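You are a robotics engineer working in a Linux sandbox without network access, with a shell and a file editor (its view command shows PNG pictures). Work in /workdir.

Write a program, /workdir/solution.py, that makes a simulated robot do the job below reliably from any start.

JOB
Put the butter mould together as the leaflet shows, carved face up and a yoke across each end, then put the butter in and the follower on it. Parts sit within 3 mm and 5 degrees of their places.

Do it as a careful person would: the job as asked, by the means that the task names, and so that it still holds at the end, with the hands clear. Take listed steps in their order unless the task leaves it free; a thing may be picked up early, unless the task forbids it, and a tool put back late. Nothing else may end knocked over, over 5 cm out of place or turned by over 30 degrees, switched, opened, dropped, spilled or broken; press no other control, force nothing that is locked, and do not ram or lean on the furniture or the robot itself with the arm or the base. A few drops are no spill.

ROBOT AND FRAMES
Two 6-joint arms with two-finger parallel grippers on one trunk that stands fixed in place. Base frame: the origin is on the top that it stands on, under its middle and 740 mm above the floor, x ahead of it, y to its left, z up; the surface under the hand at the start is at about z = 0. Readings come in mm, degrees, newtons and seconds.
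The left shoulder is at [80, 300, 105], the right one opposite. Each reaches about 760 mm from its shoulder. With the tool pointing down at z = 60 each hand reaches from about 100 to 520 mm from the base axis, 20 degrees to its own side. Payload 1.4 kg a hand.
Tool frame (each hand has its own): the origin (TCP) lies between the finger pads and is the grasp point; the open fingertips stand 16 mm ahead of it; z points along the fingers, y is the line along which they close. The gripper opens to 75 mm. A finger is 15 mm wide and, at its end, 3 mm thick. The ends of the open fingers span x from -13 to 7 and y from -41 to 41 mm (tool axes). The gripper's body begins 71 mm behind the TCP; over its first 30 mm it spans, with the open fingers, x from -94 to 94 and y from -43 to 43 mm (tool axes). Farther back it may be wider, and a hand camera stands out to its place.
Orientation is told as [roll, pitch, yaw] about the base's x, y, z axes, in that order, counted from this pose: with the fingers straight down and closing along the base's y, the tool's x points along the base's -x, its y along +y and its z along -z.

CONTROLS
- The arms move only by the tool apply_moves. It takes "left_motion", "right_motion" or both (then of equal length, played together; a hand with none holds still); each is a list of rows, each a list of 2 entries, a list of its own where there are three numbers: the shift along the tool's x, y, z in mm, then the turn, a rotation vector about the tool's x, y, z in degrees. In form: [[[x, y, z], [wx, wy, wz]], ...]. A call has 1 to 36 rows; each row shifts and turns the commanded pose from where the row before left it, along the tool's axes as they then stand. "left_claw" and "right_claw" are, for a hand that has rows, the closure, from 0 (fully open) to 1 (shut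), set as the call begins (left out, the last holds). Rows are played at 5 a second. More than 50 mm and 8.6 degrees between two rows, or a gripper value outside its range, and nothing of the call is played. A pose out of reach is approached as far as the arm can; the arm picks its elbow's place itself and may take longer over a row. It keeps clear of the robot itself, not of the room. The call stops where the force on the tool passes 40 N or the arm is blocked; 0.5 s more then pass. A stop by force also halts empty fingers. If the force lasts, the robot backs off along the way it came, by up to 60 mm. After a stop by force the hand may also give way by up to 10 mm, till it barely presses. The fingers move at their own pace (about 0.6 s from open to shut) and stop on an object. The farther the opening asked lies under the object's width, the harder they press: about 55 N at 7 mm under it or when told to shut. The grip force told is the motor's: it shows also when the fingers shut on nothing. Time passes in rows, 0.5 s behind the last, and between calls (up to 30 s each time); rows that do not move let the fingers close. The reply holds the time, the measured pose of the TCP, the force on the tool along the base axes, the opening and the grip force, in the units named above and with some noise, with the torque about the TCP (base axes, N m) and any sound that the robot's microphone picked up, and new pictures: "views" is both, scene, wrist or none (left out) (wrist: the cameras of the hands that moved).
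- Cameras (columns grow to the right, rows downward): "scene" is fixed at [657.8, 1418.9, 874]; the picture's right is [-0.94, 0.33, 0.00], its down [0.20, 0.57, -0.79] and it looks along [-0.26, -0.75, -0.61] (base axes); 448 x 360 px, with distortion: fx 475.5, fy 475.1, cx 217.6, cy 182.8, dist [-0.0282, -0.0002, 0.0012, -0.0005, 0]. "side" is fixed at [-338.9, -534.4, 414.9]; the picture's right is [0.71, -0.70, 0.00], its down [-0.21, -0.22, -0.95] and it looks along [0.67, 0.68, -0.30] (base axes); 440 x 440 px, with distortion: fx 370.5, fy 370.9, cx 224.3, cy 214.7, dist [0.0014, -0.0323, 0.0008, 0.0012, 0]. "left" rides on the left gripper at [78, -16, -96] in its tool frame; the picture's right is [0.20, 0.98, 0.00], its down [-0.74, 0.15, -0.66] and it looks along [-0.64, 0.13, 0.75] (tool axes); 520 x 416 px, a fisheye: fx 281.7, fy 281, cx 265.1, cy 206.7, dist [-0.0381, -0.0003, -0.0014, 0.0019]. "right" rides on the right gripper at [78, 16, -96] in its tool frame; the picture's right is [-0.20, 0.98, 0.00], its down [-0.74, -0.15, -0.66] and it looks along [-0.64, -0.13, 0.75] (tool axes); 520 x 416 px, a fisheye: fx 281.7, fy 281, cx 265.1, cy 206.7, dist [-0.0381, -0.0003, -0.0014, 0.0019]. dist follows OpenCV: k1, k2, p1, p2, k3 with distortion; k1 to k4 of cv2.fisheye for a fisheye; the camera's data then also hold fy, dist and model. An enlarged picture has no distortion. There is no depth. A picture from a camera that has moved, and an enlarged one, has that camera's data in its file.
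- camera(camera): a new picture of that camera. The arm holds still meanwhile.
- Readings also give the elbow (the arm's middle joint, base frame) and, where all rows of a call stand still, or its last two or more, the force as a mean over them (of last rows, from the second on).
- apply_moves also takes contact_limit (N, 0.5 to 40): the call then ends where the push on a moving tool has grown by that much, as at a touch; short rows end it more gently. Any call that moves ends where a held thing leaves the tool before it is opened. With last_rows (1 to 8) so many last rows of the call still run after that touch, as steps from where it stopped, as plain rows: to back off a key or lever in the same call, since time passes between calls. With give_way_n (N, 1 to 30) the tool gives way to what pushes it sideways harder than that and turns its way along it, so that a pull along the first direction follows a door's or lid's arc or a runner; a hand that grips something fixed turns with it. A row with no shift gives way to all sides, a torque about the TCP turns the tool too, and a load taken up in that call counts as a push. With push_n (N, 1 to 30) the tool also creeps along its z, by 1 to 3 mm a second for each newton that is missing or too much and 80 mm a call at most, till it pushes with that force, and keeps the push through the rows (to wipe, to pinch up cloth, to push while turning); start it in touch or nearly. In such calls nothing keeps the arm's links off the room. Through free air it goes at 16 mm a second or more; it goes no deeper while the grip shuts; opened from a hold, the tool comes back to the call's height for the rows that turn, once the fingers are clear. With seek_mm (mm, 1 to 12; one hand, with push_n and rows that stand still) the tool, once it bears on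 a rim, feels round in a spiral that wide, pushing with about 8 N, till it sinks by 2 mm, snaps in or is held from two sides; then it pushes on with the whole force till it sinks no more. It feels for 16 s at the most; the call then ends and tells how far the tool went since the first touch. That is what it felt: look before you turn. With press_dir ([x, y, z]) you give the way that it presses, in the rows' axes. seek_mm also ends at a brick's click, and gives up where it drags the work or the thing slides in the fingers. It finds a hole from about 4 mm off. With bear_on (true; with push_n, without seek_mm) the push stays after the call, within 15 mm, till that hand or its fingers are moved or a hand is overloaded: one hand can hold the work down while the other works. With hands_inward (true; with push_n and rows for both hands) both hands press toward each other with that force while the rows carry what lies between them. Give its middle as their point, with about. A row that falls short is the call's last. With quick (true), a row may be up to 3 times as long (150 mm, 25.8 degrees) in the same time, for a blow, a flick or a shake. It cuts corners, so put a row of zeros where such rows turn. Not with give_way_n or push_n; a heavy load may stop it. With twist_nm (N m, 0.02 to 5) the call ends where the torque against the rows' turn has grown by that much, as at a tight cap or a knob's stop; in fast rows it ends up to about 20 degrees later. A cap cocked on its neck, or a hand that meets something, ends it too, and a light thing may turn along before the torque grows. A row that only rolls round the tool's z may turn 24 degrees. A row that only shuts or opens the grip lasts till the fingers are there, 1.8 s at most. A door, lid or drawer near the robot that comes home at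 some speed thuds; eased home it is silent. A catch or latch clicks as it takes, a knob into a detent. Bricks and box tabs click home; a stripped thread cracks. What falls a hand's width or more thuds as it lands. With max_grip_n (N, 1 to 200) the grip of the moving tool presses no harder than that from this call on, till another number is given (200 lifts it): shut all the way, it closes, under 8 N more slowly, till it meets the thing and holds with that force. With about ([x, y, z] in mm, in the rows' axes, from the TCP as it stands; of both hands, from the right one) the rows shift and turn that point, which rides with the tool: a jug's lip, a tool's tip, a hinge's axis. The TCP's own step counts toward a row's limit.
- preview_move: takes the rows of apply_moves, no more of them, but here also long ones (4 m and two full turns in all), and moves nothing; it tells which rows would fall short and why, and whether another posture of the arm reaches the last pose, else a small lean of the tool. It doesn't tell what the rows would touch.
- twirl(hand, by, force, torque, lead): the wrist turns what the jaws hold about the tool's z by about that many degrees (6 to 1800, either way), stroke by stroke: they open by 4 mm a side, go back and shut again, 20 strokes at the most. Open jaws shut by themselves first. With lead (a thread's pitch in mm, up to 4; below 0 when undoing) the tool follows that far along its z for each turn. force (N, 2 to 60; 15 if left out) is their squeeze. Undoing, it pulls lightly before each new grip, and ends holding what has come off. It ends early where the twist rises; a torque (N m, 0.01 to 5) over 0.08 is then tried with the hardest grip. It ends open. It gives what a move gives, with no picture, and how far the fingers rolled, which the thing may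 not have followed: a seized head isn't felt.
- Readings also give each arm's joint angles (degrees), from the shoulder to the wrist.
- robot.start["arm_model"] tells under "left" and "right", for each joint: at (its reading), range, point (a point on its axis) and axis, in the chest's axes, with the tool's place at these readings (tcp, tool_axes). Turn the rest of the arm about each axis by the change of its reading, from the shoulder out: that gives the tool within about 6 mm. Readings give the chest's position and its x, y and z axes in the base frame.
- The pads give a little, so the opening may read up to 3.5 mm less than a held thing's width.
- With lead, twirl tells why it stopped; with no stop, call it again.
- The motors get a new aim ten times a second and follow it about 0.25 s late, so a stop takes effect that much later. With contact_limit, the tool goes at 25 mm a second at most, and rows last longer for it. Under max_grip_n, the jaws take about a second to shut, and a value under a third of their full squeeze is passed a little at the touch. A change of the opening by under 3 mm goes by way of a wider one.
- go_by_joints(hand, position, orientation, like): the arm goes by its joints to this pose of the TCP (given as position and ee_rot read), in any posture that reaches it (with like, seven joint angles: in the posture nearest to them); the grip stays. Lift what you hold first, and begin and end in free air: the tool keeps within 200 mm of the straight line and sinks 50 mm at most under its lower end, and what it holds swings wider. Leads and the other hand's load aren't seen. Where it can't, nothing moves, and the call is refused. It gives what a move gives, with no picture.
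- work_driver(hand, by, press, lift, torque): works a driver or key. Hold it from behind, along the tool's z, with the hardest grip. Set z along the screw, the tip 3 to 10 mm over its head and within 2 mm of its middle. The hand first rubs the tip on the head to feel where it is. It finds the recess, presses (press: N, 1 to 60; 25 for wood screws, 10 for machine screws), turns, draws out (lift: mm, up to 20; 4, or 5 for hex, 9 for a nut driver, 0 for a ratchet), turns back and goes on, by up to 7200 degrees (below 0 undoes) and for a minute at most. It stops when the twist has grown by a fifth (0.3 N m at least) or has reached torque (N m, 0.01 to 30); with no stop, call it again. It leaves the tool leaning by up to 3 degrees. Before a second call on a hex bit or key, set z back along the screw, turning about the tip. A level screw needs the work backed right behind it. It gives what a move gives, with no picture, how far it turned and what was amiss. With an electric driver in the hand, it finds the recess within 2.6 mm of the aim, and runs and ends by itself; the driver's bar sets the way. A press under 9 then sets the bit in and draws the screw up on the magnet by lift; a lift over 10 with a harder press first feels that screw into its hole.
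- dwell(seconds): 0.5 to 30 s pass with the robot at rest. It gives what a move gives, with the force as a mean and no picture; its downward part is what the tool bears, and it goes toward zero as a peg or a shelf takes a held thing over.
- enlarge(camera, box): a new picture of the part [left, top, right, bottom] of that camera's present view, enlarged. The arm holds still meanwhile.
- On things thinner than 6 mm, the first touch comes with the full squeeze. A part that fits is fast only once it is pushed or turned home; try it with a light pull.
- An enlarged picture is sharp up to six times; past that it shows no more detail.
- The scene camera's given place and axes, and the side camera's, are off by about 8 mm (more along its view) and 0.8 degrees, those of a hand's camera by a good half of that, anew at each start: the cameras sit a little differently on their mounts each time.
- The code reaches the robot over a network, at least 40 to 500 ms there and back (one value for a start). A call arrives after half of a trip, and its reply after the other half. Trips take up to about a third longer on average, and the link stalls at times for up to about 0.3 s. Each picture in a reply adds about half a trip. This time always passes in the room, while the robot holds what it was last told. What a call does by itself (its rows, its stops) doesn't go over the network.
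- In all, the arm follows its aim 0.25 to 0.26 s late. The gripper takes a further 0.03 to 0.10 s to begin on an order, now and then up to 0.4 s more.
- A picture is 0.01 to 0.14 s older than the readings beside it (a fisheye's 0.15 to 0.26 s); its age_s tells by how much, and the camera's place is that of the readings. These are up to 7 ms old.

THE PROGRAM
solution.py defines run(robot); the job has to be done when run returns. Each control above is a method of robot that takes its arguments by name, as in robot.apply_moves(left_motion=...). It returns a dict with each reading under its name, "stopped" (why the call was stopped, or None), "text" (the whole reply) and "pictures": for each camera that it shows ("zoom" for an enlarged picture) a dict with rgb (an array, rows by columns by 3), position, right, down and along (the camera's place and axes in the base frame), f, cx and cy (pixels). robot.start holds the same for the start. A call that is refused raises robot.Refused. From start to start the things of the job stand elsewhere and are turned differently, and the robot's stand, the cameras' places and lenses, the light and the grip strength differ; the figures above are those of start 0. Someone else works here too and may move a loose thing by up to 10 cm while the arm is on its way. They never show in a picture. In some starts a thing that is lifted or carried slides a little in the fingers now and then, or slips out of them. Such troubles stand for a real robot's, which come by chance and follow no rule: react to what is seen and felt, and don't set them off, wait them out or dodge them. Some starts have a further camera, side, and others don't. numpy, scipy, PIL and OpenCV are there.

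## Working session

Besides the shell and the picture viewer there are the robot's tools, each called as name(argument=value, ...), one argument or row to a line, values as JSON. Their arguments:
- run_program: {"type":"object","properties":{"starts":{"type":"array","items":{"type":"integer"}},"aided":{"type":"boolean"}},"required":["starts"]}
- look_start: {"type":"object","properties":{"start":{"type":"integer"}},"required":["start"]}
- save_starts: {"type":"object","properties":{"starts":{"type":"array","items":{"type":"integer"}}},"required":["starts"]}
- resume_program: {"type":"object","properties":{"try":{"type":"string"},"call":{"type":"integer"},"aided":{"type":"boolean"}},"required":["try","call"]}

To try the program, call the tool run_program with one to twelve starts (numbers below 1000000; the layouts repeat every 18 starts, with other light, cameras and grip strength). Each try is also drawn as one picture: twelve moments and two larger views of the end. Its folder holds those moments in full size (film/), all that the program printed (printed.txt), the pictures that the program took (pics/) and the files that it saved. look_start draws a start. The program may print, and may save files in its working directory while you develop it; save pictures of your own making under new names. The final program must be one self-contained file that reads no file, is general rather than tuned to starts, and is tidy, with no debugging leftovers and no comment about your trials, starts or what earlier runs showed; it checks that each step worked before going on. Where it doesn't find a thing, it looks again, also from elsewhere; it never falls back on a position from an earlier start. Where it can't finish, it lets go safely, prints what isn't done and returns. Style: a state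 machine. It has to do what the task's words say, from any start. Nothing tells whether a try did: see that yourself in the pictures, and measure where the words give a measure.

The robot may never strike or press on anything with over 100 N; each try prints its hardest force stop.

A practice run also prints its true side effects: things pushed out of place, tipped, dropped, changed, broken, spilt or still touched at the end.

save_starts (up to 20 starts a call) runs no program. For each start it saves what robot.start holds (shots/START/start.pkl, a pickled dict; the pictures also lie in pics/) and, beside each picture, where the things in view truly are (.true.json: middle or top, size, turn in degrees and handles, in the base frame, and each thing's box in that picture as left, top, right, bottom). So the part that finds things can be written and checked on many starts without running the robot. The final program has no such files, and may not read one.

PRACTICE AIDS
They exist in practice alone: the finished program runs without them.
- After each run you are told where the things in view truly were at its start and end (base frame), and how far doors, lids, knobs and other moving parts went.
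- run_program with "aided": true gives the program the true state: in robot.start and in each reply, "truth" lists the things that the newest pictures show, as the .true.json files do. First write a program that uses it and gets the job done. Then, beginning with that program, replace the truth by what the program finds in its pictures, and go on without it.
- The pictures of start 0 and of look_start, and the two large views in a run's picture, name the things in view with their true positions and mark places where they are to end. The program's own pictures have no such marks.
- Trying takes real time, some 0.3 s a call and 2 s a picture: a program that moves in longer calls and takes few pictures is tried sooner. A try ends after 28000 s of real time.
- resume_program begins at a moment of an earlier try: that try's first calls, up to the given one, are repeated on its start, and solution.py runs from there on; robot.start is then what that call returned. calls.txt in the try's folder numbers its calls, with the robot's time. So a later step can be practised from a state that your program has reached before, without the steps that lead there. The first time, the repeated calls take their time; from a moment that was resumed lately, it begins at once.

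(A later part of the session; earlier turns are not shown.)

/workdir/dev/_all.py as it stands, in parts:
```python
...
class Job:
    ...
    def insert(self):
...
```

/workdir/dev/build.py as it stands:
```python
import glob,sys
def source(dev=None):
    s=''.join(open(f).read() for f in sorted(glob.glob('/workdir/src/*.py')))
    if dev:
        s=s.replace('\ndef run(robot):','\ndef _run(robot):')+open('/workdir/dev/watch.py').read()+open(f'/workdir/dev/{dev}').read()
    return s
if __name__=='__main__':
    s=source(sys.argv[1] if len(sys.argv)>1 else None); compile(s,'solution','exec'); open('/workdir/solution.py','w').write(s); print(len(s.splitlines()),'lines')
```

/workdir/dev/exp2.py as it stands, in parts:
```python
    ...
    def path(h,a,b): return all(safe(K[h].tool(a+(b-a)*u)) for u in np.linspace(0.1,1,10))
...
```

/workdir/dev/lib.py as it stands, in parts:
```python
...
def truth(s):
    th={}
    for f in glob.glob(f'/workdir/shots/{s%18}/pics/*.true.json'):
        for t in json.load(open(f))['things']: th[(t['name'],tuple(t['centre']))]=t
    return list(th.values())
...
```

```bash
cd /workdir; grep -n "" runs/010_start100/trace.txt | cut -c1-210 | sed -n '1,400p' | awk 'NR>18' | cut -d: -f2- | head -210
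```

```text
[5 31s]   track print block True q0.99 [ 1.8 -0.3 -0.8  0.  -0.4 -0.3]
[6 33s]    glide err [-3.3  0.2 -1.2] [-0.1  0.5  0.2] w 74.9
[7 34s]    grip (0, 200) w 47.6 N 57.8
[8 36s]    glide err [ 1.7 -0.3 -0.7] [ 0.  -0.4 -0.3] w 47.6
[8 36s] == CARRY print block
[9 40s]   track print block True q0.89 [ 2.5  0.6 -1.   0.6  2.4  1. ]
[9 40s]   track base True q0.89 [ 1.1 -0.1  0.6 -0.4 -0.3 -0.1]
[9 40s] == INSERT print block
[10 42s]   track print block True q0.82 [ 0.2  0.1 -0.3  0.2 -0.1 -0.1]
[10 42s]   track base True q0.80 [-0.6  0.5 -0.1  0.1 -0.4 -0. ] q0.83 [-0.6  0.5 -0.1  0.1 -0.4 -0. ]
[11 46s]    settle want [ 2.4 -0.  16.1 -0.  -4.  -0. ] err [ 0.4 -0.1 -0.8 -0.   0.   0.1] F [-0.4, 0.5, -0.3] w 47.6
[12 47s]    glide want [ 2.4  0.   4.6 -0.  -4.  -0. ] err [-2.1 -1.3  1.2 -0.3  0.3  0.2] F [-0.6, -3.3, 12.9] w 47.6
[13 49s]    glide want [ 2.4  0.   4.6 -0.  -4.  -0. ] err [-2.3 -0.5  1.5 -0.3  0.5  0.2] F [-3.2, 0.1, 5.1] w 47.6
[14 52s]    glide want [ 2.4  0.   4.6 -0.  -4.  -0. ] err [-2.1 -0.   1.3 -0.3  0.6  0.5] F [-2.3, 1.5, 3.9] w 47.6
[15 56s]    glide want [ 2.4  0.   4.6 -0.  -4.  -0. ] err [-2.4  0.2  1.4 -0.1  0.4  0.4] F [-1.7, 0.2, 3.1] w 47.6
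[16 58s]    glide want [-1.2 -0.   2.5  0.   0.   0. ] err [ 1.1  0.2  2.2 -0.1 -0.1  0.1] F [-1.4, 0.9, 1.6] w 47.6
[17 59s]    glide want [-0.   0.  -2.5  0.   0.   0. ] err [-1.3  0.1  4.7  0.7  0.5  0. ] F [-0.3, -5.1, 22.2] w 47.6
[18 62s]    glide want [-0.   0.  -2.5  0.   0.   0. ] err [-1.5  0.5  4.9  0.4  0.8  0.1] F [-1.5, -1.9, 12.7] w 47.6
[19 65s]    glide want [-0.   0.  -2.5  0.   0.   0. ] err [-2.2  0.8  4.9  0.3  0.6  0.4] F [-2.4, -1.7, 11.4] w 47.6
[20 69s]    glide want [-0.   0.  -2.5  0.   0.   0. ] err [-2.8  1.1  5.1  0.3  0.6  0.3] F [-2.0, -1.3, 9.1] w 47.6
[20 69s] !! Setback the print block did not go in
[20 69s] == RECOVER print block
[21 70s]    glide want [-2.7  1.2 14.3  0.3  0.6  0.3] err [ 1.7  1.9  2.4  0.2 -0.6 -0.1] F [-0.4, 0.0, -1.6] w 47.6
[21 70s] == CARRY print block
[22 72s]   track print block True q0.88 [-0.2  0.2 -0.   0.3  1.5  0. ]
[22 72s]   track base True q0.86 [-0.1 -0.6  0.6 -0.3  0.  -0.1]
[22 72s] == INSERT print block
[23 74s]   track print block True q0.88 [ 0.2  0.  -0.1 -0.  -0.3 -0. ]
[23 74s]   track base True q0.78 [ 0.1  0.5 -0.4  0.2 -0.2  0.1] q0.81 [ 0.   0.5 -0.4  0.2 -0.2  0.1]
[24 78s]    settle want [ 2.4 -0.  16.1 -0.  -4.  -0. ] err [ 0.9 -0.3  1.8 -0.1 -0.1  0.1] F [-0.3, -0.4, -0.7] w 47.6
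[25 79s]    glide want [ 2.4 -0.   4.6 -0.  -4.  -0. ] err [-2.4 -0.7  1.1 -0.4  0.3  0.3] F [-0.6, -2.6, 15.2] w 47.6
[26 82s]    glide want [ 2.4 -0.   4.6 -0.  -4.  -0. ] err [-2.4  0.2  1.3  0.   0.7  0.3] F [-2.3, -0.4, 4.8] w 47.6
[27 85s]    glide want [ 2.4 -0.   4.6 -0.  -4.  -0. ] err [-2.5  0.6  1.2 -0.1  0.5  0.5] F [-2.5, 0.1, 5.4] w 47.6
[28 88s]    glide want [ 2.4 -0.   4.6 -0.  -4.  -0. ] err [-2.4  1.1  1.7  0.2  0.4  0.2] F [-1.2, 0.8, 2.8] w 47.6
[29 90s]    glide want [-1.3 -0.   2.5 -0.   0.  -0. ] err [ 0.1  1.1  1.6  0.5 -0.   0. ] F [-0.7, -0.6, 4.4] w 47.6
[30 91s]    glide want [ 0.  -0.  -2.5 -0.   0.  -0. ] err [-1.5  0.6  4.6  0.9  0.8  0.1] F [-0.6, -3.3, 22.0] w 47.6
[31 93s]    glide want [ 0.  -0.  -2.5 -0.   0.  -0. ] err [-2.2  1.3  5.3  0.5  0.7  0.4] F [-2.1, -1.9, 13.0] w 47.6
[32 97s]    glide want [ 0.  -0.  -2.5 -0.   0.  -0. ] err [-3.1  1.2  4.8  0.6  0.9  0.3] F [-2.1, -2.7, 18.2] w 47.6
[33 101s]    glide want [ 0.  -0.  -2.5 -0.   0.  -0. ] err [-3.9  1.4  4.8  0.5  0.8  0.4] F [-3.3, -1.9, 15.7] w 47.6
[33 101s] !! Setback the print block did not go in
[33 101s] == RECOVER print block
[34 102s]    glide want [-3.8  1.4 14.4  0.5  0.8  0.4] err [ 1.8  1.3 -0.1  0.3 -0.4 -0.3] F [-0.6, -0.4, -1.3] w 47.6
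[34 102s] == CARRY print block
[35 104s]   track print block True q0.89 [-0.3  0.1 -0.   0.3  0.6  0. ]
[35 104s]   track base True q0.89 [ 0.1  0.1  0.4 -0.3  0.1 -0. ]
[35 104s] == INSERT print block
[36 106s]   track print block True q0.86 [ 0.3  0.  -0.1  0.1 -0.3 -0.1]
[36 106s]   track base True q0.84 [ 0.1 -0.2  0.1  0.2 -0.2  0. ]
[37 109s]    settle want [ 2.4 -0.  16.1 -0.  -4.   0. ] err [ 1.3  0.9  0.2  0.1 -0.  -0. ] F [-0.9, 0.5, -0.4] w 47.6
[38 111s]    glide want [ 2.4 -0.   4.6 -0.  -4.   0. ] err [-1.7 -1.4  0.9 -0.4  0.2  0.3] F [0.5, -2.5, 11.8] w 47.6
[39 112s]    glide want [-1.3  0.   2.5  0.   0.   0. ] err [ 0.7 -0.8  1.5 -0.1 -0.1  0. ] F [-2.1, -1.0, 4.8] w 47.6
[40 114s]    glide want [-0.  -0.  -2.5  0.   0.   0. ] err [-1.2 -0.9  4.7  0.1  0.7  0.2] F [-0.9, -3.7, 20.3] w 47.6
[41 116s]    glide want [-0.  -0.  -2.5  0.   0.   0. ] err [-2.  -0.3  5.2  0.2  0.3  0.5] F [-3.1, -3.3, 17.1] w 47.6
[42 120s]    glide want [-0.  -0.  -2.5  0.   0.   0. ] err [-3.2  0.5  5.  -0.1  0.8  0.5] F [-2.4, -1.8, 14.2] w 47.6
[43 124s]    glide want [-0.  -0.  -2.5  0.   0.   0. ] err [-4.2  0.7  4.7  0.4  1.1 -0. ] F [-0.9, -0.3, 12.3] w 47.6
[43 124s] !! Setback the print block did not go in
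[43 124s] == RECOVER print block
[44 125s]    glide want [-4.1  0.8 14.6  0.4  1.1 -0. ] err [ 2.2  1.5  1.2  0.  -0.3 -0.1] F [0.1, -0.4, -1.1] w 47.6
[44 125s] == CARRY print block
[45 127s]   track print block True q0.87 [ 0.  -0.2  0.8 -0.2 -0.5 -0.2]
[45 127s]   track base True q0.87 [-0.2  0.3  0.2 -0.3  0.1  0. ]
[45 127s] == INSERT print block
[46 129s]   track print block True q0.91 [ 3.7 -1.2 -5.8 -0.4 -3.2 -0.7]
[46 129s]   track base True q0.79 [ 0.6 -0.7  0.2  0.2 -0.1 -0.2] q0.77 [ 0.6 -0.7  0.3  0.1 -0.1 -0.2]
[47 133s]    settle want [ 2.4 -0.  16.1 -0.  -4.   0. ] err [-0.   1.1  0.2  0.  -0.2  0.2] F [0.6, -0.5, -0.3] w 47.6
[48 134s]    glide want [ 2.4  0.   4.6 -0.  -4.   0. ] err [-1.  -1.6 -0.6 -0.3  0.2 -0. ] F [0.3, 0.2, 1.1] w 47.6
[49 136s]    glide want [-1.2  0.   2.5  0.  -0.   0. ] err [ 0.7  0.8  0.  -0.1  0.  -0.2] F [-1.3, 1.6, -0.6] w 47.6
[50 137s]    glide want [ 0.   0.  -2.5  0.  -0.   0. ] err [-0.8 -1.3 -1.1 -0.4  0.6 -0.1] F [0.9, 0.4, 0.8] w 47.6
[50 137s] == RELEASE print block
[51 138s]    glide want [-0.8 -1.3 -3.6 -0.4  0.6 -0.1] err [ 0.1 -0.   0.1  0.2  0.1  0. ] F [0.6, 0.7, 0.4] w 47.6
[52 139s]    grip (63,) w 62.8 N 0.0
[53 141s]    glide err [ 1.1 -0.5 -0.1] [-0. -0. -0.] w 62.8
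[53 141s] == INSPECT print block
[54 142s]   track base True q0.84 [-2.  -2.3  0.6 -0.4  0.1 -0.2]
[54 142s]   track print block True q0.97 [-6.5  0.3  0.7  0.6  4.1  0.4]
[54 142s] sits print block [-5.2  0.3  0.2  0.5  3.6  0.3]
[54 142s] == CHOOSE 
[54 142s] plan side board left x 0 lean 0 seat 1 cost 0.0 [383.6 364.3   8. ]
[54 142s] == APPROACH side board
[55 145s]   track yoke True q0.67 [-1.5 -0.2  0.4 -0.1  0.  -0.1] q0.63 [-1.5 -1.5 -0.2 -0.  -0.   1.8]
[55 145s] == GRIP side board
[56 147s]   track side board holder True q0.85 [ 0.1  0.8  0.4  0.2  0.1 -0.1]
[56 147s]   track side board True q0.86 [-0.3 -0.7 -0.1 -0.6  0.1 -0.1]
[57 149s]    glide err [-1.3 -0.5 -0.1] [-0.   0.4 -0.2] w 37.4
[58 151s]    grip (0, 200) w 11.3 N 58.1
[59 152s]    glide err [ 0.7 -0.2  1.4] [-0.  -0.1 -0.1] w 11.3
[59 152s] == CARRY side board
[60 155s]   track side board True q0.85 [ 1.1  1.5 -0.2  0.4  0.4 -0.4]
[60 155s]   track base True q0.79 [ 1.1  2.   0.5 -0.2 -0.1  0.2] q0.81 [ 1.2  1.9  0.6 -0.2 -0.   0.2]
[60 155s] == INSERT side board
[61 157s]   track side board True q0.87 [-0.1 -0.1 -0.  -0.1  0.   0. ]
[61 157s]   track base True q0.92 [-0.2 -0.7  0.4 -0.3  0.  -0.2]
[62 161s]    settle want [-2.9 -0.  24.9  0.   2.5  0. ] err [-0.8  1.2 -0.4  0.3 -0.1 -0.1] F [-1.4, 0.2, -1.7] w 11.3
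[63 163s]    glide want [-2.9  0.  11.2  0.   2.5  0. ] err [ 3.9  1.7  0.8  0.3 -0.8  0.1] F [-1.3, -2.3, 4.6] w 11.3
[64 164s]    glide want [ 1.5  0.   7.3  0.   0.  -0. ] err [-0.4  2.3  3.9  0.2  0.4 -0.1] F [-1.3, 2.8, 7.3] w 11.3
[65 166s]    glide want [-0.   0.   2.4  0.   0.  -0. ] err [ 3.2  3.3  7.1  0.2 -0.4  0.1] F [-0.4, -0.7, 25.3] w 11.3
[66 169s]    glide want [-0.   0.   2.4  0.   0.  -0. ] err [ 2.2  2.1  8.  -0.2 -0.2  0.1] F [-0.5, -3.7, 21.3] w 11.3
[67 173s]    glide want [-0.   0.   2.4  0.   0.  -0. ] err [ 2.2  2.2  7.8  0.1 -0.1  0.1] F [-0.9, -2.3, 20.9] w 11.3
[68 177s]    glide want [-0.   0.   2.4  0.   0.  -0. ] err [ 1.7  2.8  7.7  0.1 -0.2 -0.1] F [-0.6, -0.9, 23.0] w 11.3
[68 177s] !! Setback the side board did not go in
[68 177s] == RECOVER side board
[69 178s]    glide want [ 1.7  2.8 21.4  0.1 -0.2 -0.1] err [-1.3 -1.2  0.9 -0.1  0.4  0.2] F [-0.2, 0.6, -1.8] w 11.3
[69 178s] == CARRY side board
[70 180s]   track side board True q0.86 [-0.3  0.1  0.5  0.1  0.3 -0.1]
[70 180s]   track base True q0.78 [ 0.1  1.6  0.3 -0.3 -0.1  0.1] q0.80 [ 0.3  1.7  0.1 -0.3 -0.1  0.2]
[70 180s] == INSERT side board
[71 183s]   track side board True q0.89 [ 0.   0.2  0.   0.2 -0.  -0. ]
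[71 183s]   track base True q0.86 [-0.6 -1.5 -0.7  0.  -0.  -0.1]
[72 187s]    settle want [-2.9 -0.  24.9  0.   2.5 -0. ] err [ 0.2  0.2 -0.2  0.3  0.1 -0.1] F [-0.2, 0.7, -2.5] w 11.3
[73 188s]    glide want [-2.9 -0.  11.2  0.   2.5 -0. ] err [-0.   0.3 -1.1 -0.1 -0.2 -0.1] F [-0.2, 0.1, -0.6] w 11.3
[74 190s]    glide want [ 1.5 -0.   7.3 -0.  -0.   0. ] err [-1.4  0.9  0.5  0.   0.4 -0.2] F [-1.2, 1.2, -2.1] w 11.3
[75 191s]    glide want [ 0.  -0.   2.4 -0.  -0.   0. ] err [-0.1  0.7 -0.9  0.2 -0.2 -0.1] F [-0.4, 0.3, 1.4] w 11.3
[76 192s]    glide want [ 0.  -0.  -2.5 -0.  -0.   0. ] err [ 0.8  0.2  3.3  0.2 -0.3  0.2] F [0.3, -1.7, 14.3] w 11.3
[76 192s] == RELEASE side board
[77 193s]    glide want [ 0.8  0.2  0.8  0.2 -0.3  0.2] err [-0.2 -0.   0.3 -0.   0.1 -0. ] F [-1.0, -0.7, 5.6] w 11.3
[78 195s]    grip (26,) w 26.5 N 0.2
[79 197s]    glide err [ 1.4 -0.9  1. ] [-0.2 -0.3 -0. ] w 26.5
[79 197s] == INSPECT side board
[80 198s]   track base True q0.85 [-1.5 -0.3  1.1 -0.1  0.1  0.1]
[80 198s]   track side board True q0.88 [-0.1 -0.5  1.  -0.5  0.   0. ]
[80 198s] sits side board [-0.2 -0.4  0.8 -0.5  0.1  0. ]
[80 198s] == CHOOSE 
[80 198s] plan side board left x 0 lean 7 seat 0 cost 0.6 [447.4 358.3   8. ]
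[80 198s] == APPROACH side board
[81 202s]   track base True q0.72 [ 0.6 -1.5 -0.2  0.3 -0.2 -0.2] q0.73 [ 0.9 -2.1 -0.7  0.1 -0.1 -0.5]
[81 202s] == GRIP side board
[82 204s]   track side board holder True q0.84 [-0.6  0.3  0.3 -0.   0.  -0. ]
[82 204s]   track side board True q0.77 [-0.1  1.   0.   0.8 -0.1  0.1] q0.78 [-0.1  1.   0.1  0.9 -0.1  0.1]
[83 207s]    glide err [-2.   0.8  0.4] [ 0.1  0.3 -0. ] w 37.8
[84 208s]    grip (0, 200) w 11.3 N 57.8
[85 210s]    glide err [1.5 0.  1. ] [ 0.1 -0.3 -0.1] w 11.3
[85 210s] == CARRY side board
[86 213s]   track side board True q0.71 [-0.7 -1.5  0.1  0.4  0.  -0.1] q0.72 [-0.7 -1.5  0.1  0.4  0.  -0.1]
[86 213s]   track base True q0.83 [ 0.8  1.5  0.3  0.3 -0.1  0.1]
[86 213s] == INSERT side board
[87 215s]   track side board True q0.80 [ 0.1 -0.2 -0.2 -0.2 -0.1 -0.1]
[87 215s]   track base True q0.88 [-1.  -1.  -0.8 -0.   0.1 -0. ]
[88 219s]    settle want [ 2.9 -0.  24.9  0.  -2.5 -0. ] err [ 0.6  0.2  0.5  0.  -0.1  0.2] F [-0.9, 0.8, -1.0] w 11.3
[89 221s]    glide want [ 2.9 -0.  11.2  0.  -2.5 -0. ] err [ 0.  -0.6 -0.9  0.2  0.3 -0.6] F [-0.7, 0.2, 0.2] w 11.3
[90 223s]    glide want [-1.5  0.   7.3 -0.   0.   0. ] err [ 2.4 -1.2  0.4  0.  -0.2 -0.1] F [-1.9, 2.5, -1.7] w 11.3
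[91 224s]    glide want [-0.   0.   2.4 -0.   0.   0. ] err [-0.8 -0.1  0.2 -0.2  0.2  0.1] F [-0.8, -0.1, 0.3] w 11.3
[92 225s]    glide want [ 0.  -0.  -2.5 -0.   0.   0. ] err [-0.3 -0.4  3.3  0.1  0.3  0. ] F [0.9, -1.6, 11.6] w 11.3
[92 225s] == RELEASE side board
[93 226s]    glide want [-0.3 -0.4  0.8  0.1  0.3  0. ] err [-0.2 -0.1  0.4  0.2  0.  -0. ] F [-0.3, 0.2, 3.9] w 11.3
[94 227s]    grip (26,) w 26.5 N 0.1
[95 229s]    glide err [ 0.8 -0.8  0.9] [-0.3 -0.3 -0. ] w 26.5
[95 229s] == INSPECT side board
[96 230s]   track base True q0.85 [-0.1 -0.4  1.   0.   0.2 -0.2]
[96 230s]   track side board True q0.83 [ 0.4  0.8  0.6  0.7 -0.1  0.1]
[96 230s] sits side board [ 0.3  0.7  0.5  0.7 -0.1  0.1]
[96 230s] == CHOOSE 
[96 230s] plan end board left x 0 lean 14 seat 0 cost 0.4 [258.  -28.6   8. ]
[96 230s] == APPROACH end board
[97 235s]   track yoke True q0.78 [ 0.4  0.7 -0.2  0.3 -0.1  0.2] q0.79 [ 1.5  0.9 -0.7  0.4 -0.1  0.1]
[97 235s]   found yoke [ 481.  -126.7   -0.2] -42 tilt 0
[97 235s] == GRIP end board
[98 238s]   track end board holder True q0.81 [ 2.1  0.1  1.2 -0.2 -0.2  0. ]
[98 238s]   track end board True q0.87 [ 1.5  0.3 -0.3 -0.2  0.1  0.1]
[99 240s]    glide err [-2.2  1.9 -1.2] [ 0.3  0.1 -0.3] w 35.9
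[100 242s]    grip (0, 200) w 9.4 N 57.5
[101 243s]    glide err [ 0.2 -1.4  0. ] [-0.2 -0.1 -0.1] w 9.4
[101 243s] == CARRY end board
[102 246s]   track end board True q0.88 [-1.6  0.8 -0.1 -0.1 -0.8 -0.5]
[102 246s]   track base True q0.85 [ 0.3  1.5  0.6  0.2 -0.1 -0.2]
[102 246s] == INSERT end board
[103 248s]   track end board True q0.89 [-0.1 -0.   0.1 -0.  -0.1 -0.1]
[103 248s]   track base True q0.84 [ 0.3 -0.  -0.2  0.  -0.1  0. ]
[104 251s]    settle want [ 1.8 -0.  67.1  0.  -6.   0. ] err [-0.5  1.2  0.3  0.4 -0.1 -0.2] F [1.0, -1.0, 0.7] w 9.4
[105 253s]    glide want [ 1.8 -0.  54.4  0.  -6.   0. ] err [-1.   0.2 -0.2  0.2  0.2  0.1] F [0.8, -1.4, 0.5] w 9.4
[106 255s]    glide want [-1.   0.  51.3  0.   0.  -0. ] err [ 2.4 -0.   2.3  0.2 -0.7  0.2] F [-1.5, 1.8, 3.5] w 9.4
[107 257s]    glide want [-0.  -0.  42.3  0.   0.  -0. ] err [-0.6  0.1 -0.8  0.4  0.1 -0. ] F [-0.7, -0.7, 1.0] w 9.4
[108 258s]    glide want [-0.  -0.  33.4  0.   0.  -0. ] err [-1.7 -0.1 -0.6  0.1  0.1 -0.2] F [0.9, -0.4, -0.2] w 9.4
[109 259s]    glide want [-0.  -0.  24.4  0.   0.  -0. ] err [-0.9  0.7 -1.1 -0.1  0.2 -0.3] F [0.2, -1.5, 1.1] w 9.4
[110 260s]    glide want [-0.  -0.  15.4  0.   0.  -0. ] err [-1.8 -1.  -0.1  0.2  0.1  0. ] F [-0.1, -0.3, 0.8] w 9.4
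[111 262s]    glide want [ 0.  -0.   6.5  0.   0.  -0. ] err [-0.7  0.1 -1.8  0.4  0.2 -0.1] F [-0.3, 0.5, 1.1] w 9.4
[112 263s]    glide want [-0.  -0.  -2.5  0.   0.  -0. ] err [-0.6  0.2  2.2  0.   0.1 -0.3] F [1.4, -0.5, 6.9] w 9.4
[112 263s] == RELEASE end board
[113 264s]    glide want [-0.6  0.2 -0.3  0.   0.1 -0.3] err [ 0.2 -0.1  0.2 -0.1 -0.2 -0. ] F [0.7, -1.4, 3.4] w 9.4
[114 265s]    grip (24,) w 24.2 N 0.0
[115 267s]    glide err [ 2.8 -1.3  0.3] [-0.5 -0.5 -0. ] w 24.2
[115 267s] == INSPECT end board
[116 268s]   track base True q0.82 [-0.5 -0.7  0.5  0.1  0.3 -0.1]
[116 268s]   track end board True q0.74 [ 0.5 -0.1 -0.6  0.   0.1 -0.6] q0.74 [ 2.   0.1 -1.6  0.  -0.6 -0.7]
[116 268s] sits end board [ 0.3 -0.1 -0.4  0.   0.2 -0.6]
[116 268s] == CHOOSE 
[116 268s] plan end board left x 0 lean 21 seat 1 cost 1.3 [265.  -87.6   8.3]
[116 268s] == APPROACH end board
[117 272s]   track base True q0.79 [ 0.4  0.9 -0.4  0.2  0.1  0.2] q0.79 [ 0.5  0.7 -0.1  0.2  0.1  0.3]
[117 272s]   track yoke None q0.63 [ 1.   1.5  0.6  0.  -0.1  0.4] q0.65 [ 2.4  2.2 -0.   0.1 -0.   0.7]
[117 272s] == GRIP end board
[118 274s]   track end board holder True q0.85 [ 0.  -0.3  0.3  0.1 -0.1 -0. ]
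[118 274s]   track end board True q0.80 [-0.9  0.  -0.3  0.   0.1 -0.2]
[119 276s]    glide err [-1.4 -0.1  2.2] [ 0.2 -0.1 -0.1] w 35.9
[120 278s]    grip (0, 200) w 9.4 N 58.3
[121 279s]    glide err [ 0.9 -1.8  2. ] [-0.5 -0.3 -0.2] w 9.4
[121 279s] == CARRY end board
[122 282s]   track end board True q0.87 [-0.7  1.4 -0.  -0.2 -1.  -0.2]
[122 282s]   track base True q0.81 [0.3 1.9 0.5 0.2 0.2 0.1]
[122 282s] == INSERT end board
[123 284s]   track end board True q0.89 [-0.4 -0.  -1.2  0.2 -0.8 -0. ]
[123 284s]   track base True q0.82 [ 0.6  0.7  0.2  0.2  0.2 -0.1]
[124 288s]    settle want [-1.8  0.  67.1  0.   6.   0. ] err [ 1.2  0.8  0.7 -0.  -0.2 -0.1] F [-0.2, 0.0, -0.9] w 9.4
[125 289s]    glide want [-1.8 -0.  54.4  0.   6.   0. ] err [ 0.2 -1.   0.8 -0.2 -0.   0.1] F [0.8, -0.4, 0.5] w 9.4
[126 292s]    glide want [ 1.  -0.  51.3 -0.  -0.   0. ] err [-1.8 -0.6  0.6 -0.2  0.4 -0.1] F [-1.5, 0.6, -1.6] w 9.4
[127 293s]    glide want [ 0.  -0.  42.3 -0.  -0.   0. ] err [ 0.9  0.  -2.6 -0.2 -0.3 -0.2] F [1.0, 0.0, 0.4] w 9.4
[128 294s]    glide want [ 0.  -0.  33.4 -0.  -0.   0. ] err [ 0.6  0.7  0.6 -0.2 -0.3 -0.3] F [-0.2, 1.0, 0.2] w 9.4
[129 296s]    glide want [ 0.  -0.  24.4 -0.  -0.   0. ] err [ 0.4  0.5  1.4 -0.2 -0.2 -0.1] F [0.1, 1.6, 0.2] w 9.4
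[130 297s]    glide want [ 0.   0.  15.4 -0.  -0.   0. ] err [ 0.6  0.6  0.4 -0.1  0.  -0.1] F [1.2, -0.3, 2.2] w 9.4
[131 299s]    glide want [ 0.   0.   6.5 -0.  -0.   0. ] err [-6.4 -0.4  1.6 -0.4  1.2 -0.1] F [-1.1, 0.8, 10.4] w 9.4
[132 300s]    glide want [ 0.   0.  -2.5 -0.  -0.   0. ] err [-6.4 -0.5  6.3 -0.4  1.3  0.1] F [-5.8, 1.5, 25.3] w 9.4
```

View /workdir/runs/010_start100/film.png

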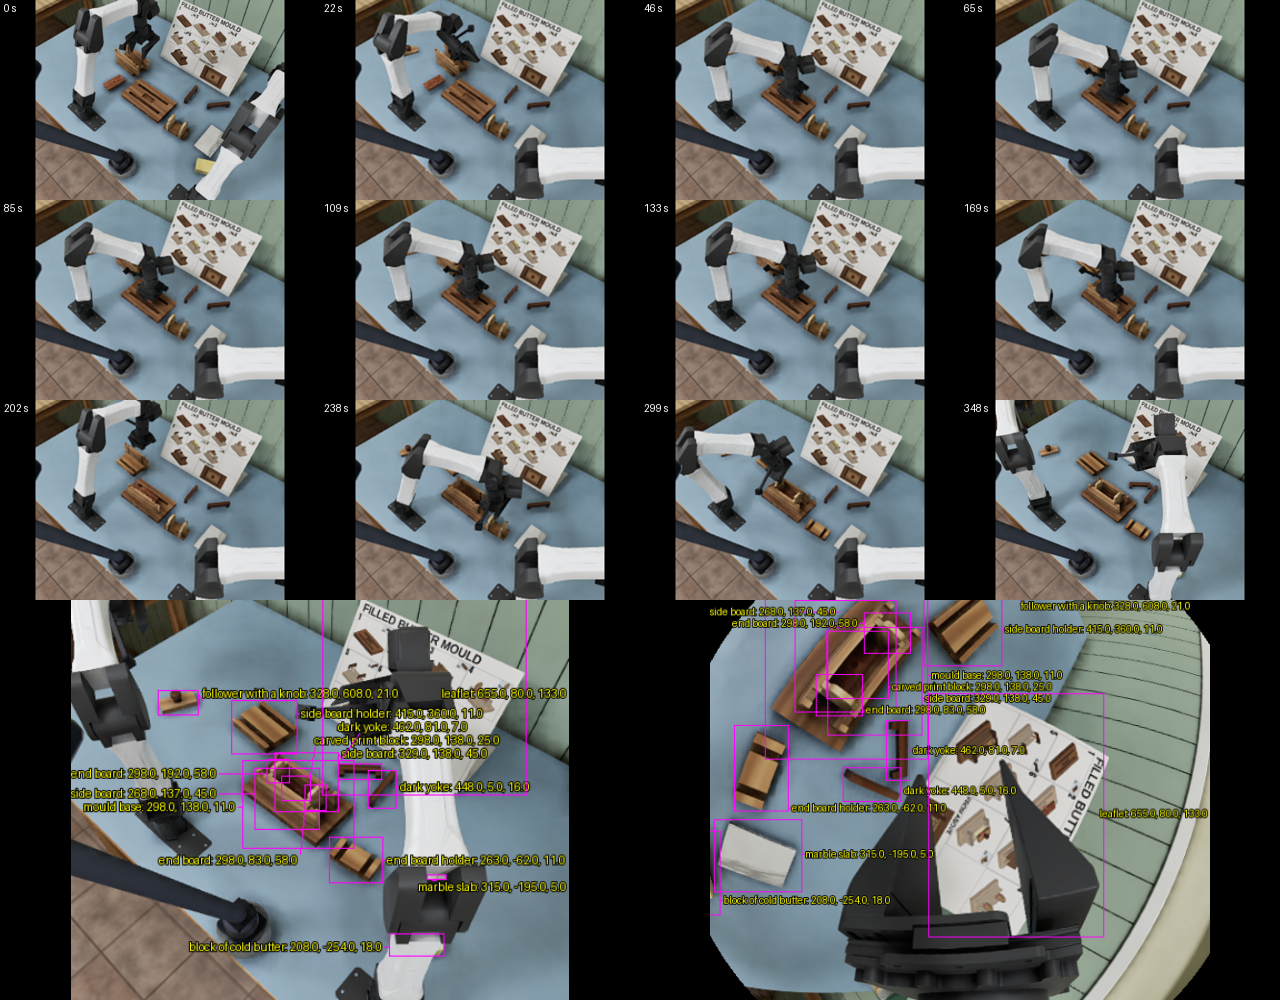

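```bash
cd /workdir; tail -n +229 runs/010_start100/trace.txt | cut -c1-180 | head -50; echo ------102; grep -n -A3 "CARRY side\|!!" runs/010_start102/trace.txt | cut -c1-190 | tail -32; echo -----104;  grep -B3 "!!" runs/010_start104/trace.txt | cut -c1-190 | tail -20
```

```text
[133 303s]    glide want [ 0.   0.  -2.5 -0.  -0.   0. ] err [-7.   0.4  7.1 -0.1  1.9  0. ] F [-4.1, 1.7, 16.0] w 9.4
[134 307s]    glide want [ 0.   0.  -2.5 -0.  -0.   0. ] err [-4.4  0.4  1.4 -0.1  0.6  0.1] F [-0.2, 0.7, -0.8] w 9.4
[134 307s] == RELEASE end board
[135 308s]    glide want [-4.4  0.4 -1.1 -0.1  0.6  0.1] err [-0.2  0.2  0.2 -0.2  0.2 -0. ] F [0.6, 1.4, -2.2] w 9.4
[136 309s]    grip (24,) w 24.2 N 0.1
[137 311s]    glide err [ 2.3 -1.8  2.8] [-0.5 -0.6 -0. ] w 24.2
[137 311s] == INSPECT end board
[138 312s]   track base True q0.76 [-0.3 -1.5 -0.3 -0.4  0.5  0. ] q0.78 [-0.2 -1.7 -0.3 -0.5  0.5  0.2]
[138 312s]   track end board True q0.75 [-0.7  0.5  0.1 -0.1  0.  -0.1] q0.74 [-2.4  0.3 -0.4 -0.1  1.  -0.1]
[138 312s] sits end board [-0.4  0.4  0.1 -0.1 -0.1 -0. ]
[138 312s] == CHOOSE 
[140 312s] plan yoke right x 0 lean 14 seat 0 cost 2.6 [ 481.2 -126.4   -0.2]
[140 312s] == APPROACH yoke
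[142 321s] == GRIP yoke
[143 323s]   track yoke True q0.69 [ 2.7 -2.4 -4.6 -1.1  0.3  0.2] q0.73 [ 3.5 -2.3 -4.7 -1.  -0.3  0.4]
[144 325s]    glide err [-0.9 -2.7 -0.2] [-0.2  0.4 -0.1] w 40.2
[145 327s]    grip (0, 200) w 13.3 N 57.8
[146 328s]    glide err [ 0.9  1.6 -0.2] [ 0.1 -0.3  0.2] w 13.3
[146 328s] == CARRY yoke
[147 331s]   track yoke True q0.80 [-3.8 -2.3 10.  -0.  -1.6  0.3]
[147 331s]   track base False q0.48 [-5.2  0.3 12.8 -0.3  2.1 -0.2] q0.47 [-4.6  1.3 11.3  0.1  1.7 -0.6]
[147 331s]   track side board holder False q0.36 [-2.4 10.6 14.1 -0.3  1.6 -1.1] q0.34 [-2.5 13.7 12.1 -0.4  1.2 -3.5]
[147 331s] == SEARCH 
[148 338s]   found base [298.8 140.2  -0. ] -91 tilt 0
[148 338s] == SEARCH 
[149 343s]   track base True q0.74 [-6.7 -3.   9.1 -0.1  1.7  0.6] q0.79 [-6.6 -2.9  9.1 -0.   1.6  0.6]
[149 343s]   found side board holder [417.3 362.    0.1] 84 tilt 0
[149 343s] == SEARCH 
[149 343s] == CHOOSE 
[149 343s] plan yoke right x 0 lean 21 seat 0 cost 2.8 [313.1  65.5 270.8]
[149 343s] == APPROACH yoke
[150 346s]   SOUND thud
[150 346s]   track base True q0.77 [ 0.2 -1.9  0.9 -0.1  0.2  0.1] q0.78 [ 0.4 -2.   1.  -0.1  0.   0.1]
[150 346s]   track side board holder True q0.74 [-0.7  1.4  0.4 -0.2 -0.   0.1] q0.74 [-1.   1.5  0.6 -0.2 -0.1  0.1]
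[150 346s] == GRIP yoke
[151 348s] !! AttributeError 'Frame' object has no attribute 'shape'
------102
41:[20 77s] !! Setback the print block did not go in
42-[20 77s] == RECOVER print block
43-[21 78s]    glide want [-3.7  3.  14.2  0.3  0.3 -0.2] err [ 0.6  1.4 -0.9 -0.   0.   0.1] F [0.3, -0.6, -2.2] w 47.5
44-[21 78s] == CARRY print block
--
75:[36 110s] == CARRY side board
76-[37 114s]   track side board False q0.46 [ 1.1  0.9 -1.7 -0.6 -1.2 -0.2] q0.52 [ 5.9 12.  -1.8  9.6 -4.8  1.5]
77:[37 114s] !! Setback the side board is not in the hand as it should be
78-[37 114s] == RECOVER side board
79-[38 116s]    glide want [ -8.9   5.2 121.8   5.5   9.5  -0.8] err [-0.8  0.8  0.7  0.1  0.1  0.1] F [-2.7, 2.1, -2.6] w 11.6
80:[38 116s] == CARRY side board
81-[39 117s]   track side board False q0.45 [ 4.1  0.8 -4.6  0.1 -3.7  0.5] q0.40 [-5.6 13.5 -0.7 10.7 -4.7  1.4]
82:[39 117s] !! Setback the side board is not in the hand as it should be
83-[39 117s] == RECOVER side board
84-[40 119s]    glide want [ -7.9   3.8 119.8   5.1   9.2  -0.7] err [ 1.1 -0.4 -1.  -0.1 -0.2 -0.1] F [2.3, -2.4, 0.7] w 11.6
85:[40 119s] == CARRY side board
86-[41 120s]   track side board False q0.45 [ 0.7  0.9 -1.7 -0.6 -0.9 -0.3] q0.41 [-4.2 13.8  0.7 10.6 -4.8  1.4]
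87:[41 120s] !! Setback the side board is not in the hand as it should be
88-[41 120s] == RECOVER side board
89-[42 122s]    glide want [ -7.5   3.9 119.6   5.    9.1  -0.6] err [ 0.2  0.2  0.1  0.1 -0.  -0.1] F [0.3, -0.2, -1.3] w 11.6
90:[42 122s] == CARRY side board
91-[43 124s]   track side board False q0.43 [ 4.4  0.8 -4.4  0.1 -3.8  0.6] q0.40 [-5.5 13.1 -0.5 10.2 -4.3  1.2]
92:[43 124s] !! Setback the side board is not in the hand as it should be
93-[43 124s] == RECOVER side board
94-[43 124s] == FINISH side board
-----104
[45 131s] == INSERT side board
[46 134s]   track side board True q0.88 [ 0.2 -0.   0.1 -0.  -0.2 -0. ]
[46 134s]   track base False q0.68 [-0.5  0.2  0.  -0.5  0.2 -0. ] q0.72 [-0.5  0.2  0.  -0.5  0.2 -0. ]
[46 134s] !! Setback the base is not where it was
--
[48 137s] == INSERT side board
[49 139s]   track side board True q0.93 [ 0.2  0.1  0.3  0.1 -0.2 -0. ]
[49 139s]   track base False q0.75 [ 0.4 -0.2  0.2 -0.2  0.1  0. ] q0.76 [ 0.5 -0.2  0.3 -0.2  0.   0. ]
[49 139s] !! Setback the base is not where it was
--
[51 142s] == INSERT side board
[52 145s]   track side board True q0.93 [ 0.2 -0.1  0.2 -0.1 -0.2 -0. ]
[52 145s]   track base False q0.80 [ 1.  -0.6  0.3 -0.3  0.1  0.2] q0.78 [ 1.1 -0.7  0.1 -0.4  0.   0.4]
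[52 145s] !! Setback the base is not where it was
--
[54 148s] == INSERT side board
[55 150s]   track side board True q0.93 [ 0.2  0.   0.2  0.  -0.2 -0. ]
[55 150s]   track base False q0.75 [ 0.1 -0.1  0.  -0.3  0.1  0.1] q0.77 [ 0.  -0.   0.3 -0.2  0.1  0.1]
[55 150s] !! Setback the base is not where it was
```

```bash
cd /workdir; grep -n "side board\|glide want\|settle\|base" runs/010_start105/trace.txt | cut -d: -f2- | cut -c1-170 | tail -62
```

```text
[29 83s]   track base True q0.85 [-0.1 -1.  -0.3  0.  -0.1  0.1]
[29 83s] == INSERT side board
[30 85s]   track side board True q0.87 [ 0.1 -0.2  0.2 -0.2  0.   0. ]
[30 85s]   track base True q0.88 [-0.2 -0.1  0.6 -0.1 -0.1  0.1]
[31 89s]    settle want [-2.9 -0.  24.9 -0.   2.5 -0. ] err [ 0.1  0.7 -0.6  0.3 -0.1  0.2] F [1.1, -0.7, 0.3] w 11.4
[32 90s]    glide want [-2.9 -0.  11.2 -0.   2.5 -0. ] err [ 0.7  1.2  0.3 -0.  -0.2 -0.2] F [1.1, -1.7, 2.2] w 11.4
[33 92s]    glide want [ 1.5 -0.   7.3 -0.   0.  -0. ] err [-3.4  1.7  3.9  0.2  0.7 -0. ] F [-1.9, 3.0, 3.0] w 11.4
[34 93s]    glide want [-0.  -0.   2.4 -0.   0.  -0. ] err [-0.7  1.5  6.  -0.   0.3  0.1] F [-1.7, 4.3, 12.0] w 11.4
[35 96s]    glide want [-0.  -0.   2.4 -0.   0.  -0. ] err [-0.1  0.9  7.  -0.2  0.2  0.1] F [-0.5, -2.6, 12.3] w 11.4
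[36 100s]    glide want [-0.  -0.   2.4 -0.   0.  -0. ] err [-1.   2.2  6.8 -0.   0.3  0. ] F [1.1, -1.9, 11.3] w 11.4
[37 104s]    glide want [-0.  -0.   2.4 -0.   0.  -0. ] err [-0.3  1.2  6.8 -0.3  0.2  0.1] F [0.9, -1.7, 12.1] w 11.4
[37 104s] !! Setback the side board did not go in
[37 104s] == RECOVER side board
[38 105s]    glide want [-0.3  1.2 21.3 -0.3  0.2  0.1] err [-0.7 -0.6 -1.  -0.2  0.2  0. ] F [0.1, 0.1, -1.0] w 11.4
[38 105s] == CARRY side board
[39 107s]   track side board True q0.83 [-1.  -0.1  0.2 -0.2  1.3 -0. ]
[39 107s]   track base True q0.87 [-1.4 -0.1 -0.4  0.1  0.  -0. ]
[39 107s] == INSERT side board
[40 109s]   track side board True q0.87 [-0.5 -0.4 -0.3 -0.2  0.3 -0. ]
[40 109s]   track base True q0.84 [ 0.3  0.3  0.2 -0.   0.1 -0.1]
[41 113s]    settle want [-2.9 -0.  24.9 -0.   2.5 -0. ] err [-2.4 -0.4  1.1 -0.3  0.3 -0.1] F [0.4, -0.6, -0.9] w 11.4
[42 115s]    glide want [-2.9 -0.  11.2 -0.   2.5 -0. ] err [ 1.2 -0.1  0.6 -0.1 -0.   0.1] F [1.3, -2.6, 2.8] w 11.4
[43 116s]    glide want [ 1.5 -0.   7.3 -0.   0.  -0. ] err [-2.4  1.2  3.6  0.   0.7 -0.1] F [-1.4, 3.4, 4.9] w 11.4
[44 117s]    glide want [-0.   0.   2.4 -0.   0.  -0. ] err [ 0.5  1.3  6.  -0.1  0.4  0.1] F [-0.3, -0.5, 17.5] w 11.4
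[45 120s]    glide want [-0.   0.   2.4 -0.   0.  -0. ] err [ 0.8  0.8  6.9 -0.4  0.1  0.1] F [0.4, -1.5, 13.1] w 11.4
[46 124s]    glide want [-0.   0.   2.4 -0.   0.  -0. ] err [ 0.4  1.5  6.8 -0.2  0.1 -0.1] F [0.7, -0.2, 12.4] w 11.4
[47 128s]    glide want [-0.   0.   2.4 -0.   0.  -0. ] err [ 0.4  1.4  6.7 -0.5  0.4 -0. ] F [0.6, -1.6, 13.2] w 11.4
[47 128s] !! Setback the side board did not go in
[47 128s] == RECOVER side board
[48 129s]    glide want [ 0.4  1.4 21.7 -0.5  0.4 -0. ] err [-2.1 -0.9 -0.9  0.1  0.5  0.1] F [-1.1, 2.1, -1.5] w 11.4
[48 129s] == CARRY side board
[49 131s]   track side board True q0.78 [-0.2  0.2  0.5  0.1  0.6  0.3] q0.78 [-0.4  0.2  0.4  0.2  0.7  0.2]
[49 131s]   track base True q0.79 [-0.5 -0.8  0.5  0.   0.1  0. ] q0.81 [-0.6 -0.8  0.5  0.1  0.1  0.1]
[49 131s] == INSERT side board
[50 134s]   track side board True q0.84 [-1.2 -0.3 -0.7 -0.2  0.8 -0.1]
[50 134s]   track base True q0.88 [-0.2  1.2 -0.1 -0.2 -0.2 -0.1]
[51 137s]    settle want [-2.9  0.  24.9 -0.   2.5  0. ] err [-1.3 -0.7  0.5 -0.1  0.2  0. ] F [-2.4, 2.5, -2.1] w 11.4
[52 139s]    glide want [-2.9 -0.  11.2 -0.   2.5  0. ] err [ 0.6  0.   0.5  0.1 -0.2  0.1] F [0.8, -1.3, -0.8] w 11.4
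[53 140s]    glide want [ 1.5 -0.   7.3  0.   0.  -0. ] err [-1.5  0.9  3.3 -0.   0.7 -0.1] F [-1.7, 4.0, 4.6] w 11.4
[54 142s]    glide want [-0.  -0.   2.4  0.   0.  -0. ] err [ 0.6  1.2  6.1 -0.2  0.5 -0. ] F [-0.3, -0.5, 17.8] w 11.4
[55 145s]    glide want [-0.  -0.   2.4  0.   0.  -0. ] err [ 0.8  0.7  6.6 -0.3  0.2  0.1] F [-1.5, 2.4, 9.4] w 11.4
[56 148s]    glide want [-0.  -0.   2.4  0.   0.  -0. ] err [ 0.9  0.9  6.8 -0.1  0.1  0. ] F [1.1, -2.0, 13.1] w 11.4
[57 153s]    glide want [-0.  -0.   2.4  0.   0.  -0. ] err [ 1.   0.7  6.6 -0.3  0.2  0.1] F [-1.3, 1.4, 10.7] w 11.4
[57 153s] !! Setback the side board did not go in
[57 153s] == RECOVER side board
[58 154s]    glide want [ 1.   0.7 21.3 -0.3  0.2  0.1] err [-2.1  0.4 -0.5  0.2  0.3 -0. ] F [-0.9, 2.3, -1.9] w 11.4
[58 154s] == CARRY side board
[59 156s]   track side board True q0.80 [ 0.3 -0.2 -1.8  0.1 -0.   0.1]
[59 156s]   track base True q0.79 [-0.  -0.9  0.6  0.2 -0.1 -0. ] q0.79 [-0.  -1.   0.6  0.3 -0.1  0. ]
[59 156s] == INSERT side board
[60 158s]   track side board True q0.88 [-1.8  0.1  1.7 -0.   1.6 -0.1]
[60 158s]   track base True q0.86 [ 1.5  0.4 -0.5  0.2 -0.1  0.1]
[61 161s]    settle want [-2.9 -0.  24.9 -0.   2.5  0. ] err [ 0.8  0.4 -1.3  0.2 -0.   0.1] F [0.2, -1.1, -0.5] w 11.4
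[62 163s]    glide want [-2.9 -0.  11.2 -0.   2.5  0. ] err [ 0.8  1.1  1.   0.  -0.4 -0.1] F [0.2, -1.1, -0.3] w 11.4
[63 165s]    glide want [ 1.5 -0.   7.3  0.  -0.   0. ] err [-1.9  1.5  3.9  0.3  0.4 -0.2] F [-0.5, 3.5, 5.6] w 11.4
[64 166s]    glide want [ 0.  -0.   2.4  0.  -0.   0. ] err [ 1.2  1.5  6.2 -0.3 -0.1 -0. ] F [-0.7, -1.3, 17.8] w 11.4
[65 169s]    glide want [ 0.  -0.   2.4  0.  -0.   0. ] err [ 0.7  2.   7.1 -0.2  0.  -0.2] F [0.7, -2.3, 11.5] w 11.4
[66 173s]    glide want [ 0.  -0.   2.4  0.  -0.   0. ] err [ 1.3  1.1  7.  -0.3  0.  -0. ] F [-0.4, 0.0, 11.8] w 11.4
[67 177s]    glide want [ 0.  -0.   2.4  0.  -0.   0. ] err [ 1.1  1.7  7.2 -0.2 -0.1 -0.1] F [0.2, -1.3, 12.7] w 11.4
[67 177s] !! Setback the side board did not go in
[67 177s] == RECOVER side board
[67 177s] == FINISH side board
```

```bash
cd /workdir; python3 -c "
import sys; sys.path.insert(0,'dev')
from lib import *
for t in truth(10): print({k:v for k,v in t.items() if k!='box'})
"; cat runs/010_start100/printed.txt | cut -c1-300 | tail -30; ls runs/010_start100/pics | wc -l; cat runs/010_start100/calls.txt | head -12 | cut -c1-200
```

```text
{'name': 'mould base', 'centre': [298.0, 138.0, 11.0], 'size': [230.0, 130.0, 22.0], 'yaw': -90.0, 'tilt': 0, 'foot_top_z': [0.0, 22.0]}
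{'name': 'carved print block', 'centre': [263.0, 332.0, 10.0], 'size': [98.0, 49.0, 19.0], 'yaw': -9.0, 'tilt': 0, 'foot_top_z': [0.0, 19.0]}
{'name': 'side board', 'centre': [447.0, 356.0, 42.0], 'size': [180.0, 12.0, 67.0], 'yaw': -96.0, 'tilt': 0, 'foot_top_z': [8.0, 75.0]}
{'name': 'end board', 'centre': [265.0, -87.0, 44.0], 'size': [10.0, 59.0, 72.0], 'yaw': -84.0, 'tilt': 0, 'foot_top_z': [8.0, 80.0]}
{'name': 'dark yoke', 'centre': [478.0, -125.0, 16.0], 'size': [14.0, 102.0, 32.0], 'yaw': 48.0, 'tilt': 0, 'foot_top_z': [0.0, 32.0]}
{'name': 'side board', 'centre': [383.0, 363.0, 42.0], 'size': [180.0, 12.0, 67.0], 'yaw': 84.0, 'tilt': 0, 'foot_top_z': [8.0, 75.0]}
{'name': 'end board', 'centre': [259.0, -27.0, 44.0], 'size': [10.0, 59.0, 72.0], 'yaw': -84.0, 'tilt': 0, 'foot_top_z': [8.0, 80.0]}
{'name': 'dark yoke', 'centre': [448.0, 5.0, 16.0], 'size': [14.0, 102.0, 32.0], 'yaw': 95.0, 'tilt': 0, 'foot_top_z': [0.0, 32.0]}
{'name': 'block of cold butter', 'centre': [208.0, -254.0, 18.0], 'size': [96.0, 47.0, 36.0], 'yaw': 117.0, 'tilt': 0, 'foot_top_z': [0.0, 36.0]}
{'name': 'follower with a knob', 'centre': [328.0, 608.0, 21.0], 'size': [98.0, 49.0, 42.0], 'yaw': 154.0, 'tilt': 0, 'foot_top_z': [0.0, 42.0]}
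{'name': 'side board holder', 'centre': [415.0, 360.0, 11.0], 'size': [140.0, 104.0, 22.0], 'yaw': -96.0, 'tilt': 0, 'foot_top_z': [0.0, 22.0]}
{'name': 'marble slab', 'centre': [315.0, -195.0, 5.0], 'size': [80.0, 130.0, 10.0], 'yaw': -90.0, 'tilt': 0, 'foot_top_z': [0.0, 10.0]}
{'name': 'end board holder', 'centre': [262.0, -57.0, 11.0], 'size': [100.0, 50.0, 22.0], 'yaw': -84.0, 'tilt': 0, 'foot_top_z': [0.0, 22.0]}
{'name': 'leaflet', 'centre': [655.0, 80.0, 133.0], 'size': [420.0, 193.0, 265.0], 'yaw': -90.0, 'tilt': 0, 'foot_top_z': [0.0, 265.0]}
{'name': 'chives jar', 'centre': [733.0, -385.0, 55.0], 'size': [72.0, 72.0, 110.0], 'yaw': -102.0, 'tilt': 0, 'foot_top_z': [0.0, 110.0]}
{'name': 'dairy salt jar', 'centre': [745.0, -485.0, 55.0], 'size': [72.0, 72.0, 110.0], 'yaw': -82.0, 'tilt': 0, 'foot_top_z': [0.0, 110.0]}
  File "solution.py", line 1568, in run
    _guard(robot,_body,2400)
    ~~~~~~^^^^^^^^^^^^^^^^^^
  File "solution.py", line 1494, in _guard
    body(Spy())
    ~~~~^^^^^^^
  File "solution.py", line 1564, in _body
    try: _run(Count())
         ~~~~^^^^^^^^^
  File "solution.py", line 1470, in _run
    Job(robot).run()
    ~~~~~~~~~~~~~~^^
  File "solution.py", line 1272, in run
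    state = getattr(self, state.name.lower())()
  File "solution.py", line 1519, in g
    try: r=f(self)
           ~^^^^^^
  File "solution.py", line 1360, in grip
    scene.track(picture, arm, part.parent)
    ~~~~~~~~~~~^^^^^^^^^^^^^^^^^^^^^^^^^^^
  File "solution.py", line 1530, in _track
    _fits.clear(); r=_tr(self,pic,arm,thing,*a,**k)
                     ~~~^^^^^^^^^^^^^^^^^^^^^^^^^^^
  File "solution.py", line 896, in track
    shape, group = (thing.shape, [thing]) if alone else (self.bulk(thing), [thing, *self.riders(thing)])
                                                         ~~~~~~~~~^^^^^^^
  File "solution.py", line 889, in bulk
    return Shape.joined([(thing.shape, np.eye(4))] + [(rider.shape, rider.local) for rider in self.riders(thing)])
                          ^^^^^^^^^^^
AttributeError: 'Frame' object has no attribute 'shape'
92
1 9.6 s apply_moves
2 16.4 s apply_moves
3 22.2 s apply_moves
4 28.8 s apply_moves
5 31.4 s apply_moves
6 32.9 s apply_moves
7 34.3 s apply_moves
8 35.7 s apply_moves
9 39.8 s apply_moves
10 41.8 s apply_moves
11 45.6 s apply_moves
12 47.0 s apply_moves
```

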